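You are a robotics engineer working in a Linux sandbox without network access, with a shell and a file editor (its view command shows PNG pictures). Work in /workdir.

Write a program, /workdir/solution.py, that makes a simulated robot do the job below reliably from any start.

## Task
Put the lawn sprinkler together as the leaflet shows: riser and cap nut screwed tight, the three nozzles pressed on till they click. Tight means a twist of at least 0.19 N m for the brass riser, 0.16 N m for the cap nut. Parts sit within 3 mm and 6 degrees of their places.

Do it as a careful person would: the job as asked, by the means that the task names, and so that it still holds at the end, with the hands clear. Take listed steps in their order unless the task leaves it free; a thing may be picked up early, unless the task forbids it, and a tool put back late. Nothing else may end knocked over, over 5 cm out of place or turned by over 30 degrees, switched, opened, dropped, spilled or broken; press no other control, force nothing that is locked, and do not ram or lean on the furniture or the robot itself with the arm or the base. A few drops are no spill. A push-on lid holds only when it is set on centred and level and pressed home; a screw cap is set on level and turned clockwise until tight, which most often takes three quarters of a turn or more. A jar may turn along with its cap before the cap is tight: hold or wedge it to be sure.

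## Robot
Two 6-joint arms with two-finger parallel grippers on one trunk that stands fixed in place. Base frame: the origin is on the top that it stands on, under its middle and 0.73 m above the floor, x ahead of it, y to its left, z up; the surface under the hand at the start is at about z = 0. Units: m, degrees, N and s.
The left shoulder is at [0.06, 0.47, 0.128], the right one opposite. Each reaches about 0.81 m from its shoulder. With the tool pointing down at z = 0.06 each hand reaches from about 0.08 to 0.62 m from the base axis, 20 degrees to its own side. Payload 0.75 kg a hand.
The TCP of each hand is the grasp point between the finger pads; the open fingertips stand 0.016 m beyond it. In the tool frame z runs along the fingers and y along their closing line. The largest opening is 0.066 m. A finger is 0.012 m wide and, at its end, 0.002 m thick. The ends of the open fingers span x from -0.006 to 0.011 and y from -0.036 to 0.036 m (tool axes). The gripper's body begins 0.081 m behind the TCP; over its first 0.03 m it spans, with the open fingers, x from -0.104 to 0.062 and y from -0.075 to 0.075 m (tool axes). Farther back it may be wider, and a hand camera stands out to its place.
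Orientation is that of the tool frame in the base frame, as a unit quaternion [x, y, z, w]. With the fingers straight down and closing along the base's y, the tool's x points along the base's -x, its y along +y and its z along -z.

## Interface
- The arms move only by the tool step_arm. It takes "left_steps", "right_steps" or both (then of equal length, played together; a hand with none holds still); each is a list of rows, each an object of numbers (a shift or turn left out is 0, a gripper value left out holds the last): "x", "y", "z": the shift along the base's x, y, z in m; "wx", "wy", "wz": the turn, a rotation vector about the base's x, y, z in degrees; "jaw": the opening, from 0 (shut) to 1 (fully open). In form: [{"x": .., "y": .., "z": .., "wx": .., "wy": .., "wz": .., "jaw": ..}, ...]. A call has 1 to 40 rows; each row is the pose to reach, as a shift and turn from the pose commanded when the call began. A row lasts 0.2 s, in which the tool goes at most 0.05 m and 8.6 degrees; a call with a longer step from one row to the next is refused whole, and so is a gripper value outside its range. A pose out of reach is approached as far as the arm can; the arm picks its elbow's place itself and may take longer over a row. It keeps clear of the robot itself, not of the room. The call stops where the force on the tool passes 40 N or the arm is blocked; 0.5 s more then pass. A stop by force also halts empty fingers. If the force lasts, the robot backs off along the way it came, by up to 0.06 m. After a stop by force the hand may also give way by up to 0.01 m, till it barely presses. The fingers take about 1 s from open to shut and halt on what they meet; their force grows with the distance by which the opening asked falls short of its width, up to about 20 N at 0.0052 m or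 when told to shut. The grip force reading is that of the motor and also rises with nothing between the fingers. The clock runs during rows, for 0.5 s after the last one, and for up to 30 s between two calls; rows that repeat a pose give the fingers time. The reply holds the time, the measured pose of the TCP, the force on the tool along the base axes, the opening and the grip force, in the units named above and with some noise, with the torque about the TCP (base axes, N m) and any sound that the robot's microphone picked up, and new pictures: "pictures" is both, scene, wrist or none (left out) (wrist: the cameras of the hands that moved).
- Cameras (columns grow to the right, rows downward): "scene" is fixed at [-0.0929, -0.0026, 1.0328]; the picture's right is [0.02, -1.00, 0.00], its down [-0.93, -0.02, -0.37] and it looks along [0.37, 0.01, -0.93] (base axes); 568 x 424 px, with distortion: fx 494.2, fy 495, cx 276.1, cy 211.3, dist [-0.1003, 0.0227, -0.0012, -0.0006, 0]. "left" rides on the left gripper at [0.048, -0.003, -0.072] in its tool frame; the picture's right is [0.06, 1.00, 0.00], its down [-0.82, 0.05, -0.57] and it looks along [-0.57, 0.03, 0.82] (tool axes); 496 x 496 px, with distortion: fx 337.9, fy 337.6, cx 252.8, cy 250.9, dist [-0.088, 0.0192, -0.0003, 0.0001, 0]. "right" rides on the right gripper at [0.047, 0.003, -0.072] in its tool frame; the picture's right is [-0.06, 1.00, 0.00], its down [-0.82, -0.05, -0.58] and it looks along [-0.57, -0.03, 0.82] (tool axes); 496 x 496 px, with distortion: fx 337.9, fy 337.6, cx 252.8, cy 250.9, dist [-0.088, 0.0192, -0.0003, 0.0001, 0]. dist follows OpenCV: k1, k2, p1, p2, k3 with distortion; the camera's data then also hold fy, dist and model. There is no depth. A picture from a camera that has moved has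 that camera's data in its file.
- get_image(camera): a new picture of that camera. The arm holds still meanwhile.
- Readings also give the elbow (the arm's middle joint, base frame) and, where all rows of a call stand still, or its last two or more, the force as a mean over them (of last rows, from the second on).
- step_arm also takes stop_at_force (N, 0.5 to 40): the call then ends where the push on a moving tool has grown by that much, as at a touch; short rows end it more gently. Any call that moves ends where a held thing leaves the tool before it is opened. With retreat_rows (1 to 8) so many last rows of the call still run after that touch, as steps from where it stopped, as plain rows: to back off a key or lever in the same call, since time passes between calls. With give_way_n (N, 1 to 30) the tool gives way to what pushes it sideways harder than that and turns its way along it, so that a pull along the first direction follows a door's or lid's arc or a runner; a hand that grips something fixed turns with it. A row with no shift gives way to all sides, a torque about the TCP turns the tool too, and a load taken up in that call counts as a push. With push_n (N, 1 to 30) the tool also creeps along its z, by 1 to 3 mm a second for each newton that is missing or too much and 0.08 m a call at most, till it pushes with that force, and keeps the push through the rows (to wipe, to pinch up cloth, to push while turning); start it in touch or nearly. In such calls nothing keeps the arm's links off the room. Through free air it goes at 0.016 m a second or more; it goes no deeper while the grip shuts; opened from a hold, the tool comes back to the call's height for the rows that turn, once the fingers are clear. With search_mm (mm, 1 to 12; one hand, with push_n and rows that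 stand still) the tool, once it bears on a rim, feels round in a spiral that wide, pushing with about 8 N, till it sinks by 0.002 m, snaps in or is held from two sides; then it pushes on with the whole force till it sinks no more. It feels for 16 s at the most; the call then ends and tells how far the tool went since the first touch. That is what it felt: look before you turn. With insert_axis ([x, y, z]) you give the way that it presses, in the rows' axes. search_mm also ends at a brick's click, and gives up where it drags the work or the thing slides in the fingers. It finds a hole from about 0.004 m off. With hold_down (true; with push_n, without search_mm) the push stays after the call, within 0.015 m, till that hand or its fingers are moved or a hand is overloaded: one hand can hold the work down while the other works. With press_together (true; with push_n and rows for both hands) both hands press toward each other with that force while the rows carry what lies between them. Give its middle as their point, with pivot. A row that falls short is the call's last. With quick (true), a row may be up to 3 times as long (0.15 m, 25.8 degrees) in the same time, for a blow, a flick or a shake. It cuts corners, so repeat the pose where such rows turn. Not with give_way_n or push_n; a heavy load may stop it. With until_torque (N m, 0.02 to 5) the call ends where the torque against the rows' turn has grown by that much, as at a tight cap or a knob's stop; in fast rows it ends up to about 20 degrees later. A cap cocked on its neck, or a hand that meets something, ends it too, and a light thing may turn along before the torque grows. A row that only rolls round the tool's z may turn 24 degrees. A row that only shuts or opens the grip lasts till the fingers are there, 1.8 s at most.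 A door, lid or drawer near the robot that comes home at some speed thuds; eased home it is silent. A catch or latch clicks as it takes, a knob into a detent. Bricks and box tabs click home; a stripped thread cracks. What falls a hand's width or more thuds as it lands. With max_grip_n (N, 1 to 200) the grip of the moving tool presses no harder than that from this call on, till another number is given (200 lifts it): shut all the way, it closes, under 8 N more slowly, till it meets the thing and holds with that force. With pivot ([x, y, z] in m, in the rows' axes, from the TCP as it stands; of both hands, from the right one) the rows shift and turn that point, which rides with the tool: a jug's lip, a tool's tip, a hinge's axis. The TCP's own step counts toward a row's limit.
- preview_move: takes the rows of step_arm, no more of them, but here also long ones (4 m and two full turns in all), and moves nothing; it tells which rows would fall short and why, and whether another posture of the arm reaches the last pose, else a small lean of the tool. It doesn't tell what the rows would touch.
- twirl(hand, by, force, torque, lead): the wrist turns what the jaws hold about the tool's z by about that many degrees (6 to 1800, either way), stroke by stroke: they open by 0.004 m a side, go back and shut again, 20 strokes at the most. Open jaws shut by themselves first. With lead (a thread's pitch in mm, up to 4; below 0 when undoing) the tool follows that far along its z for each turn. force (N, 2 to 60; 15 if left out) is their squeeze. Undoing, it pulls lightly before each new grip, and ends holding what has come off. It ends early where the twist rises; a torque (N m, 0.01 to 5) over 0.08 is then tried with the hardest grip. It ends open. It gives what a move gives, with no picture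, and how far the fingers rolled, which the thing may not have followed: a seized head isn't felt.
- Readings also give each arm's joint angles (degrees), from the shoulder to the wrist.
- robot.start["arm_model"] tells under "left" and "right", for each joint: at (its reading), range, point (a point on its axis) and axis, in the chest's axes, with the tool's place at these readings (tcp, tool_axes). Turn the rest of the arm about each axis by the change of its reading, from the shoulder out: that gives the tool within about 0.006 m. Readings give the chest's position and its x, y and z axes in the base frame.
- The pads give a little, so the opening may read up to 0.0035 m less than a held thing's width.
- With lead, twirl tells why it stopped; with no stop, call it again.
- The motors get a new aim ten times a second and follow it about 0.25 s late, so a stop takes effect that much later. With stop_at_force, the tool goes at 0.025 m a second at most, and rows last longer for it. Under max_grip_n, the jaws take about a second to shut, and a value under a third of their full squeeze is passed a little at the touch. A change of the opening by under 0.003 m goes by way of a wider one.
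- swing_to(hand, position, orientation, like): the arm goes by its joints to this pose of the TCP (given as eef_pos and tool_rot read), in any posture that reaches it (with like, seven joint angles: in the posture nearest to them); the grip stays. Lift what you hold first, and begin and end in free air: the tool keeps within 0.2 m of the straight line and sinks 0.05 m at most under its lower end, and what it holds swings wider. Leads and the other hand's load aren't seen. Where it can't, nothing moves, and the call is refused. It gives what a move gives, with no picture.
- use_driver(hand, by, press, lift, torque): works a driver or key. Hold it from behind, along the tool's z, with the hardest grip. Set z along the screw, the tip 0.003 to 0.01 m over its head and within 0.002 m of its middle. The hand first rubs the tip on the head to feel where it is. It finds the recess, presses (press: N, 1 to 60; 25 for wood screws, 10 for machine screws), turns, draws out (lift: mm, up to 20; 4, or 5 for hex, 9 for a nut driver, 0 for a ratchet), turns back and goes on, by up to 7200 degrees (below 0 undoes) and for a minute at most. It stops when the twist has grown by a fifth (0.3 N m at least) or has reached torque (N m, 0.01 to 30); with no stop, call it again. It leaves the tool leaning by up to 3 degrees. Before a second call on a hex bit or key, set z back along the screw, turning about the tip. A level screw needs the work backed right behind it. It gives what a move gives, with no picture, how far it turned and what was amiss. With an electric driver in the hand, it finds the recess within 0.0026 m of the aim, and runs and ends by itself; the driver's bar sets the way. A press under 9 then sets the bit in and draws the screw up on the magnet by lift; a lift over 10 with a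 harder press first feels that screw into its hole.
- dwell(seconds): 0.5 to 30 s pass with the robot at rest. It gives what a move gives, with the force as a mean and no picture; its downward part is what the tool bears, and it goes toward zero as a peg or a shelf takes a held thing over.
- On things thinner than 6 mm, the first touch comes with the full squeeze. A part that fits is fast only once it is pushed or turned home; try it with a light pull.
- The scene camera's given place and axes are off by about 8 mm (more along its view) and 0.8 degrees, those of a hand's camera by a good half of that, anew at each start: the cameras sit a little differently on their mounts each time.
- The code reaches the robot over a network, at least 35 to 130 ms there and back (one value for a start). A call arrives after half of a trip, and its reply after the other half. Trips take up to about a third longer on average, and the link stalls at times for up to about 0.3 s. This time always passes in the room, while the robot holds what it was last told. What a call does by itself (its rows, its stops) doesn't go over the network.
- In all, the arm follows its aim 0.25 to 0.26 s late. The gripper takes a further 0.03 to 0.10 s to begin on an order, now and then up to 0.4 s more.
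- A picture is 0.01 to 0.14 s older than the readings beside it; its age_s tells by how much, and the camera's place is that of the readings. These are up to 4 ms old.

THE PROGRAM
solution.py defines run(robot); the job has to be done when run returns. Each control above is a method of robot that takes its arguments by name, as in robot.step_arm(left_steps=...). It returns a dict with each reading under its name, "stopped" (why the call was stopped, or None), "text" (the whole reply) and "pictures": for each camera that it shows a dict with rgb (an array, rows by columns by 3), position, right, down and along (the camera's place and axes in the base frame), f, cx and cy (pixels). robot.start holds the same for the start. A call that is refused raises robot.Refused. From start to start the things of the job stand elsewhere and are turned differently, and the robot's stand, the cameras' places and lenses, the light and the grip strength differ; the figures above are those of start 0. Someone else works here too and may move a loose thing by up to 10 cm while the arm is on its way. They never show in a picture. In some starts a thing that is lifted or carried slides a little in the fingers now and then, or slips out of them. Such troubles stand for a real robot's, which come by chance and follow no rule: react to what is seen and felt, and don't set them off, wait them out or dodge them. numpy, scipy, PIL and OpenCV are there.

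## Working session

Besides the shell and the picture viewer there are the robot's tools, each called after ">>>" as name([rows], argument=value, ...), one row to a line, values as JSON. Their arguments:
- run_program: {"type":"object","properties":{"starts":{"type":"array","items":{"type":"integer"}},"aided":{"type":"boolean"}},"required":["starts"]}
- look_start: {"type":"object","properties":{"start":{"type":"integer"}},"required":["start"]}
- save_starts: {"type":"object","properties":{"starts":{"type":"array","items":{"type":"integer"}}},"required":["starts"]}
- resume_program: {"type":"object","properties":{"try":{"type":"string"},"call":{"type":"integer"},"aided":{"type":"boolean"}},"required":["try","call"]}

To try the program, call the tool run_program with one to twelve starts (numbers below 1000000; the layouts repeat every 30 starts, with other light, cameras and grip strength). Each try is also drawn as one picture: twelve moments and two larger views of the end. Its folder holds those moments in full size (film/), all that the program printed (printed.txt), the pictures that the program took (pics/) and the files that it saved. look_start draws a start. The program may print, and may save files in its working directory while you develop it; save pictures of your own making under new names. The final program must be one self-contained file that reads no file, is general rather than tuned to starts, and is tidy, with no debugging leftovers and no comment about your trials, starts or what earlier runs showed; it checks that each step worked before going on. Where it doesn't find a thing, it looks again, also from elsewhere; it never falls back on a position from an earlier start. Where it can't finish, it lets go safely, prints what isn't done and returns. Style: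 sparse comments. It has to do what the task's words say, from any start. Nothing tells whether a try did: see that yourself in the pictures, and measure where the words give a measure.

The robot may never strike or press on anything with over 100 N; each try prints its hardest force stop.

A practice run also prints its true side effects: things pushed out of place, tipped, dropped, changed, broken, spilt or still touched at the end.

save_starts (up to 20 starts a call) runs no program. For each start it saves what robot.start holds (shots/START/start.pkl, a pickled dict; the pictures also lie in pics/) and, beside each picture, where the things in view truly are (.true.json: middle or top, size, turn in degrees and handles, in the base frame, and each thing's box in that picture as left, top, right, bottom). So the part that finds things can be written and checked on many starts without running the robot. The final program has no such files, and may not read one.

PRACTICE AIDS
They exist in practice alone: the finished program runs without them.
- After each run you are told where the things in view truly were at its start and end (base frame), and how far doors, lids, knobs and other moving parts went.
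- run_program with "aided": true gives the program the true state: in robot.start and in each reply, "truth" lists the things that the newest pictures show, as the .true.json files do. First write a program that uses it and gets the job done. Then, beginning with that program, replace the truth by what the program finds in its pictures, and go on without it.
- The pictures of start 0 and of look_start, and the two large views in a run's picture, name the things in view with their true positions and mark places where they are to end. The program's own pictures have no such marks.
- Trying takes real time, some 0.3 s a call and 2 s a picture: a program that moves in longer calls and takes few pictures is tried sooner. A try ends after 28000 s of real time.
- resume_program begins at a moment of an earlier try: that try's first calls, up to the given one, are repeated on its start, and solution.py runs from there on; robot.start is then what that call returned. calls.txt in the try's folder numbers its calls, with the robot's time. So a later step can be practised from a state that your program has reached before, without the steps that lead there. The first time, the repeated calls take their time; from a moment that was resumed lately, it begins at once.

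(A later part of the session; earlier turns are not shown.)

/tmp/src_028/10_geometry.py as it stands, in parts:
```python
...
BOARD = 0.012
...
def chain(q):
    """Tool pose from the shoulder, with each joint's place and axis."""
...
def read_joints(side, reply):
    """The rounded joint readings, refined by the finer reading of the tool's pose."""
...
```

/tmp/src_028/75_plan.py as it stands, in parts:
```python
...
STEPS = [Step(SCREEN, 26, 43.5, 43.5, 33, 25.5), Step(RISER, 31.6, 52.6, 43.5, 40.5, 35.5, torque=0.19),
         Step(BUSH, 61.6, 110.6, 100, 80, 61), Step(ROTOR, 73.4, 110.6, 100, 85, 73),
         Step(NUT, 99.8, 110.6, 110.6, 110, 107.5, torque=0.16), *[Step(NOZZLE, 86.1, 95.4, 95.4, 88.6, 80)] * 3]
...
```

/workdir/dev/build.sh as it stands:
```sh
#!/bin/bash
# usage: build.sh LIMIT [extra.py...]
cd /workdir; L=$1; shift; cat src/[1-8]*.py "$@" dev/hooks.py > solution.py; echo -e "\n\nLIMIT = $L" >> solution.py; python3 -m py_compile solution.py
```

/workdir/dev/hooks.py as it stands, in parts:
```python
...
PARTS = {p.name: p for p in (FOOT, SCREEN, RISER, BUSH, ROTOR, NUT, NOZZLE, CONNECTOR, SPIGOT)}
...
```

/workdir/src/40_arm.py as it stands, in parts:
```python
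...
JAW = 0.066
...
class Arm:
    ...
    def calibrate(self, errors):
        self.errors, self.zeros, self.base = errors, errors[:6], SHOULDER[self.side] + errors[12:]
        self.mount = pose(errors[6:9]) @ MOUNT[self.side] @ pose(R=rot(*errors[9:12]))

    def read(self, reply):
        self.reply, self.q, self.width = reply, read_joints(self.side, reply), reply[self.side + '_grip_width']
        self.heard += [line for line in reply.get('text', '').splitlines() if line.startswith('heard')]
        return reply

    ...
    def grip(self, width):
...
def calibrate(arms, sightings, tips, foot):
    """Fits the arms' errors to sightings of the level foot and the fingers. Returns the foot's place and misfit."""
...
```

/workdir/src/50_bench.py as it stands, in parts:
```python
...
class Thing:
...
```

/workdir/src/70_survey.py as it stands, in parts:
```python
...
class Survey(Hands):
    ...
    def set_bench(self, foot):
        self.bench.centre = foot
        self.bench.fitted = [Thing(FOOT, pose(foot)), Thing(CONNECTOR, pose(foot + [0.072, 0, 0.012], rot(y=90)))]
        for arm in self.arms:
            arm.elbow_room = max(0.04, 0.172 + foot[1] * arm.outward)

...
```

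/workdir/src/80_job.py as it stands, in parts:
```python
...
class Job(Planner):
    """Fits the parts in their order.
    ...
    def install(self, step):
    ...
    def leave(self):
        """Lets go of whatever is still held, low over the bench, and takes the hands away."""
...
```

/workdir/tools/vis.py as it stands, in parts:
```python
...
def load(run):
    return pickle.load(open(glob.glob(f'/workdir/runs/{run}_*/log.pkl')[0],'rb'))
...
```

View /workdir/runs/030_start1003/film.png

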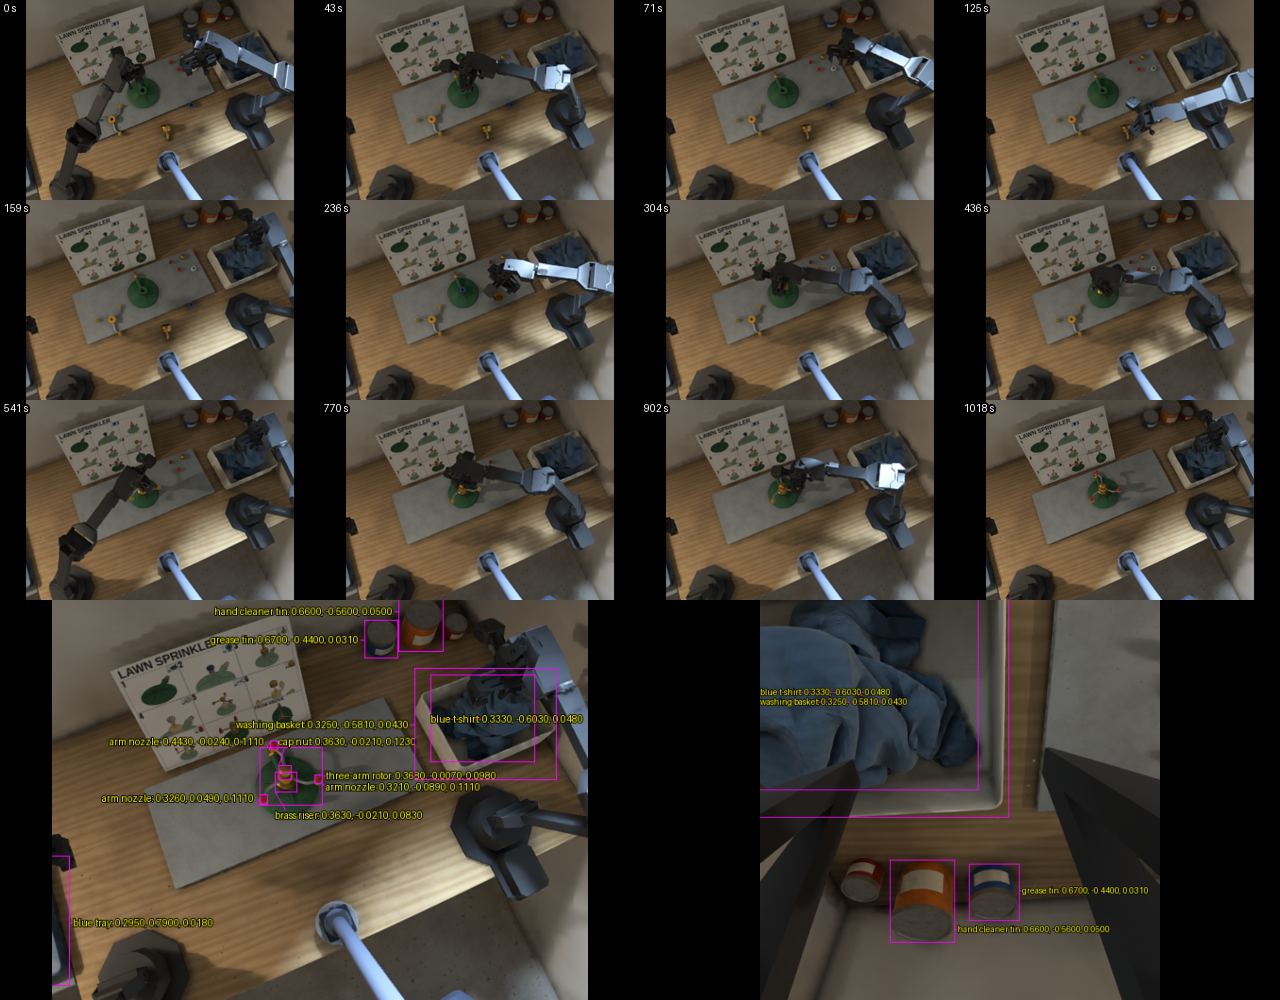

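```bash
cd /workdir; cat > /tmp/tw.py <<'EOF'
exec(open('/workdir/dev/offline.py').read())
for d in sorted(glob.glob('/workdir/runs/029_start*')):
    L=pickle.load(open(d+'/log.pkl','rb')); free=[]; side=''
    for n,kw,r in L[1:]:
        if kw and 'until_torque' in kw and not r['stopped']:
            s='left' if 'left_steps' in kw else 'right'; side+=s[0]
            z=chain(read_joints(s,r))[0][:3,2]; free.append(-z@r[s+'_ft_torque'])
    print(d[-3:],side[:1],side[-1:],len(free),'free-turning twist',np.round(free,2))
    del L
EOF
timeout 400 python3 /tmp/tw.py; grep "twist" runs/029_start417/out.txt | tail -22 | awk '{printf "%.2f@%.1f/%.1f  ", $4,$5,$6}'; echo; grep "twist" runs/029_start400/out.txt | tail -9 | awk '{printf "%.2f@%.1f/%.1f  ", $4,$5,$6}'
```

```text
400 l l 22 free-turning twist [ 0.09  0.09  0.07  0.09  0.03  0.11  0.11  0.06  0.04  0.01  0.06  0.03  0.02  0.04  0.05  0.04  0.06  0.03  0.05 -0.01  0.09  0.06]
411 l l 24 free-turning twist [0.01 0.03 0.09 0.07 0.12 0.09 0.07 0.09 0.04 0.06 0.07 0.06 0.06 0.06 0.04 0.05 0.02 0.08 0.05 0.01 0.06 0.09 0.09 0.02]
412 l l 23 free-turning twist [0.09 0.07 0.06 0.05 0.1  0.03 0.08 0.07 0.04 0.05 0.03 0.03 0.04 0.06 0.06 0.06 0.07 0.03 0.03 0.06 0.02 0.05 0.07]
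413 l l 24 free-turning twist [0.06 0.08 0.09 0.01 0.03 0.04 0.04 0.14 0.06 0.05 0.03 0.04 0.03 0.02 0.05 0.05 0.07 0.03 0.09 0.07 0.03 0.07 0.03 0.12]
414 r r 24 free-turning twist [ 0.04  0.08  0.02  0.09  0.07  0.11  0.07  0.3   0.04  0.05  0.05  0.06  0.1   0.09  0.11  0.06  0.08 -0.01  0.07  0.07  0.02  0.08  0.09  0.15]
415 l l 22 free-turning twist [0.03 0.07 0.09 0.03 0.03 0.12 0.09 0.04 0.07 0.04 0.02 0.04 0.03 0.04 0.09 0.07 0.01 0.04 0.08 0.06 0.03 0.06]
416 l l 23 free-turning twist [0.07 0.04 0.05 0.05 0.03 0.01 0.09 0.06 0.09 0.06 0.07 0.05 0.06 0.04 0.06 0.04 0.01 0.08 0.03 0.05 0.04 0.04 0.1 ]
417 l l 24 free-turning twist [ 0.04  0.05  0.06 -0.    0.1   0.08  0.05  0.09  0.05  0.05  0.06  0.04  0.07  0.07  0.08  0.07  0.05  0.04  0.04  0.07  0.05  0.07  0.1   0.09]
418 l l 24 free-turning twist [ 0.04  0.04  0.09  0.1   0.07  0.07  0.05  0.17  0.03  0.09  0.05  0.06  0.05  0.12  0.06  0.04  0.04 -0.01  0.06  0.02  0.05  0.07  0.07  0.01]
419 l l 24 free-turning twist [0.1  0.03 0.06 0.07 0.01 0.05 0.04 0.28 0.06 0.04 0.06 0.08 0.06 0.03 0.08 0.05 0.06 0.06 0.05 0.04 0.05 0.04 0.07 0.05]
420 l l 23 free-turning twist [0.04 0.01 0.02 0.06 0.07 0.1  0.07 0.05 0.08 0.02 0.09 0.02 0.06 0.07 0.06 0.07 0.07 0.06 0.07 0.06 0.08 0.08 0.2 ]
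421 l l 22 free-turning twist [0.08 0.11 0.09 0.01 0.05 0.03 0.05 0.01 0.03 0.03 0.04 0.08 0.02 0.04 0.06 0.03 0.05 0.05 0.1  0.08 0.05 0.04]
0.34@-79.3/3.1  -0.19@-115.8/-0.1  -0.02@-115.7/1.3  0.21@-115.4/2.5  0.20@-113.8/2.4  0.22@-112.6/2.7  0.25@-111.2/2.8  0.24@-109.6/2.7  0.26@-108.3/2.9  0.26@-106.9/3.0  0.24@-105.4/3.0  0.19@-103.5/2.6  0.16@-101.4/2.0  0.12@-99.8/1.9  0.11@-98.6/2.1  0.05@-96.6/1.7  -0.05@-94.4/1.0  -0.32@-88.9/-0.2  -0.12@-88.9/1.3  0.14@-88.8/2.6  0.25@-88.5/3.8  0.32@-86.8/3.7  
-0.20@124.1/0.3  -0.00@124.1/1.8  0.19@124.2/3.1  0.23@125.3/3.6  0.25@126.9/3.5  0.25@128.2/3.6  0.28@129.7/3.7  0.30@131.1/3.8  0.32@132.6/3.8  
```

```bash
cd /workdir; python3 - <<'EOF'
import cv2,glob,numpy as np
rows=[]
for st in ('1003','1009'):
    F=sorted(glob.glob(f'runs/030_start{st}/film/*.png')); ims=[cv2.imread(f) for f in F]
    last=ims[-1].astype(int); g=(last[...,1]-last[...,2]>8)&(last[...,1]-last[...,0]>8)
    n,lab,s,c=cv2.connectedComponentsWithStats(g.astype(np.uint8)); k=1+s[1:,4].argmax(); cx,cy=c[k]; r=int(s[k,2]*0.95)
    row=[]
    for i in (2,4,9,11):
        im=cv2.getRectSubPix(ims[i],(2*r,2*r),(cx,cy-r*0.15)); im=cv2.resize(im,(320,320),interpolation=cv2.INTER_CUBIC)
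        im=np.clip((im/255.)**0.6*255,0,255).astype(np.uint8); cv2.putText(im,st+' '+F[i].split('/')[-1][:-4],(4,16),0,0.5,(0,255,255),1); row.append(im)
    rows.append(np.hstack(row))
cv2.imwrite('view/a.png',np.vstack(rows))
EOF
grep -h "foot foot" runs/029_start41[78]/out.txt | grep -o "y-\?[0-9]*$" | uniq -c | tr '\n' ' '; for d in runs/02[789]_start*; do grep -h "foot foot" $d/out.txt | grep -o "y-\?[0-9]*$" | tail -1; done | sort | uniq -c | tr '\n' ' '
```

```text
     29 y-90       2 y-93      19 y-90       8 y-89       2 y-90       2 y-91       1 y-92       1 y-88       8 y-90      14 y-91       8 y-92       4 y-93       1 y-95 
```

View /workdir/view/a.png

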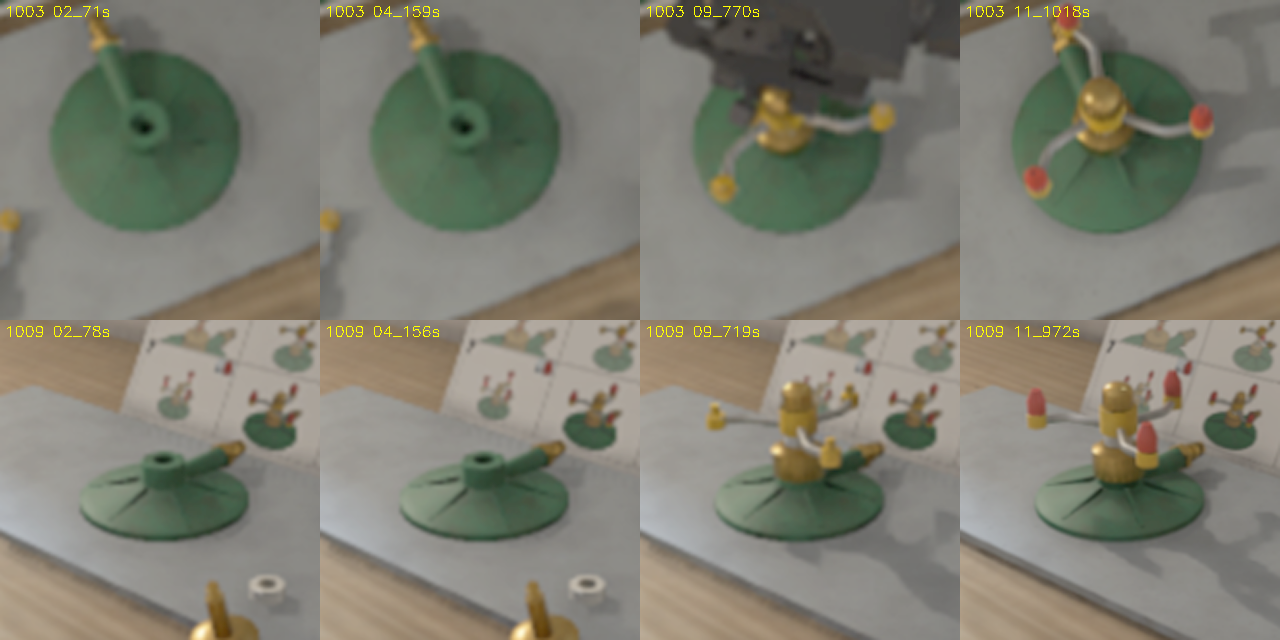

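```bash
cd /workdir; cat > /tmp/mk.py <<'EOF'
import pickle,sys,numpy as np
run,call=sys.argv[1],int(sys.argv[2])
V=pickle.load(open(f'/workdir/runs/{run}/notes.pkl','rb'))[1]; V=[v for v in V if v['call']<=call]
cal={v['side']:(v['errors'].tolist(),v['cast'].tolist()) for v in V}; v=V[-1]
open('/workdir/dev/exp16.py','w').write(f'''

def run(robot):
    job = Job(robot); cal = {cal!r}
    for arm in job.arms:
        arm.calibrate(np.array(cal[arm.side][0])); arm.cast = np.float32(cal[arm.side][1])
    fitted = {[(n,T.tolist()) for n,T in v['fitted'][:6]]!r}
    job.set_bench(np.array([*np.array(fitted[0][1])[:2, 3], BOARD]))
    job.bench.fitted = [Thing(PARTS[n], np.array(T)) for n, T in fitted]
    job.bench.loose = [Thing(PARTS[n], np.array(T)) for n, T in {[(n,T.tolist()) for n,T in v['loose']]!r}]
    job.done = 4; job.out = [job.arms[0]]; job.arms[0].grip(JAW)
    try:
        job.install(STEPS[4]); print('nut fitted')
    except job.troubles as trouble:
        print('Stopped:', trouble)
    job.leave()
''')
print(v['call'],[n for n,_ in v['fitted']],[n for n,_ in v['loose']])
EOF
python3 /tmp/mk.py 028_start400 360; sed -n 355,363p runs/028_start400/calls.txt; dev/build.sh 2000 dev/exp16.py
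```

```text
355 ['foot', 'hose connector', 'grit screen', 'brass riser', 'bearing bush', 'rotor'] ['nozzle', 'nozzle', 'nozzle']
355 587.4 s step_arm
356 589.8 s step_arm
357 590.6 s step_arm
358 592.0 s step_arm
359 593.4 s step_arm
360 594.8 s step_arm
361 595.6 s swing_to
362 598.2 s step_arm
363 599.0 s step_arm
```

>>> resume_program(try="028_start400", call=363, aided=true)

```text
start 400: the program ran to its end; ended at 1018 s after 229 calls; force stops 0; side effects: none; picture: runs/031_start400/film.png
truly, at the start (base frame, m): grit screen middle [0.487, -0.115, 0.026], turned -105.0 degrees; bearing bush middle [0.48, 0.006, 0.018], turned -169.0 degrees; three-arm rotor middle [0.306, 0.377, 0.024], turned -34.0 degrees; brass riser middle [0.276, -0.239, 0.047], turned -99.0 degrees; cap nut middle [0.426, -0.249, 0.011], turned 5.0 degrees; arm nozzle middle [0.379, -0.204, 0.024], turned -90.0 degrees; arm nozzle middle [0.433, 0.025, 0.024], turned -96.0 degrees; arm nozzle middle [0.205, 0.076, 0.012], turned 48.0 degrees; sprinkler foot middle [0.384, 0.13, 0.034], turned -90.0 degrees; grey work board middle [0.365, 0.13, 0.006], turned -90.0 degrees; leaflet middle [0.626, 0.131, 0.133], turned -89.0 degrees; washing basket middle [0.325, -0.431, 0.043], turned -90.0 degrees; blue t-shirt middle [0.333, -0.453, 0.048], its own corners (two of the hem, then the upper outer ends) [[0.427, -0.445, 0.008], [0.323, -0.472, 0.006], [0.413, -0.324, 0.016], [0.403, -0.513, 0.005]], the middle of its top edge [0.223, -0.421, 0.009], 12% lying open; grease tin middle [0.67, -0.29, 0.031], turned -90.0 degrees
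truly, at the end (base frame, m): bearing bush middle [0.366, 0.129, 0.08], turned -151.0 degrees; three-arm rotor middle [0.377, 0.118, 0.098], turned -102.0 degrees; brass riser middle [0.366, 0.129, 0.083], turned -62.0 degrees; cap nut middle [0.366, 0.129, 0.123], turned -105.0 degrees; arm nozzle middle [0.379, -0.204, 0.024], turned -90.0 degrees; arm nozzle middle [0.433, 0.025, 0.024], turned -96.0 degrees; arm nozzle middle [0.205, 0.076, 0.012], turned 48.0 degrees; blue t-shirt middle [0.333, -0.453, 0.048], its own corners (two of the hem, then the upper outer ends) [[0.427, -0.445, 0.008], [0.323, -0.472, 0.006], [0.413, -0.324, 0.016], [0.403, -0.513, 0.005]], the middle of its top edge [0.223, -0.421, 0.009], 12% lying open; washing basket middle [0.325, -0.431, 0.043], turned -90.0 degrees; grinding paste tin middle [0.63, -0.52, 0.024], turned -90.0 degrees; sprinkler foot middle [0.385, 0.129, 0.034], turned -90.0 degrees; hand cleaner tin middle [0.66, -0.41, 0.05], turned -90.0 degrees; grey work board middle [0.365, 0.13, 0.006], turned -90.0 degrees
The cap nut holds against 0.33 N m.
nut fitted
calls 230 real 395 cpu 31
```

```bash
cd /workdir; cp /tmp/final_v1.py solution.py; grep -v "step left\| cal \|text: stops\|coloured\|twist\|foot foot\|perch" runs/031_start400/out.txt | grep "examined\|plan\|rest\|SEAT\|SETBACK" | cut -c1-150; python3 dev/drytest.py 4 2>&1 | tail -1 | cut -c1-200
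```

```text
[18 629s] examined cap nut share 1.97 pos [205.99 -42.92  22.1 ] tilt 171.4 moved  TRUE [0.21, -0.043] -0.002 t169 y20
[18 629s] plan cap nut inf shift right 120.0 squeeze 0.0
[29 646s] rest [ 0.28 -0.03  0.04] 20.0 100.5408
[43 673s] examined cap nut share 2.01 pos [254.57  -6.    33.67] tilt 178.1 moved  TRUE [0.257, -0.007] 0.012 t180 y159
[43 673s] plan cap nut inf shift right 120.0 squeeze 0.0
[57 693s] rest [ 0.27 -0.02  0.03] 15.0 102.9862
[74 723s] examined cap nut share 1.48 pos [273.5  -30.75  26.53] tilt 89.7 moved  TRUE [0.268, -0.024] 0.007 t90 y43
[74 723s] plan cap nut inf shift right 40.0 squeeze 0.0
[85 749s] rest [ 0.17 -0.04  0.02] 35.0 1.8656
[100 776s] examined cap nut share 1.62 pos [171.49 -50.62  -0.13] tilt 0.0 moved  TRUE [0.173, -0.05] 0.0 t0 y-150
[100 776s] plan cap nut 0.0051 direct left 0.0 squeeze 0.0
[126 811s] SEAT cap nut [-0.57  0.27  9.05] inside 10.2 tilt 1.0208
4 y0.13  reen:R0>L0 iser:L10 bush:R40>L0 otor:L0  nut:L0 zzle:L20 zzle:R20 zzle:R0>L0 elbow 0.031 [] [] 16s
```

```bash
cd /workdir && cmp solution.py /tmp/final_v1.py && echo same && wc -l solution.py && python3 -c "import ast;ast.parse(open('solution.py').read());print('parses')" && grep -nE "open\(|truth|pickle|np\.load|imread" solution.py | head
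```

```text
same
1718 solution.py
parses
```

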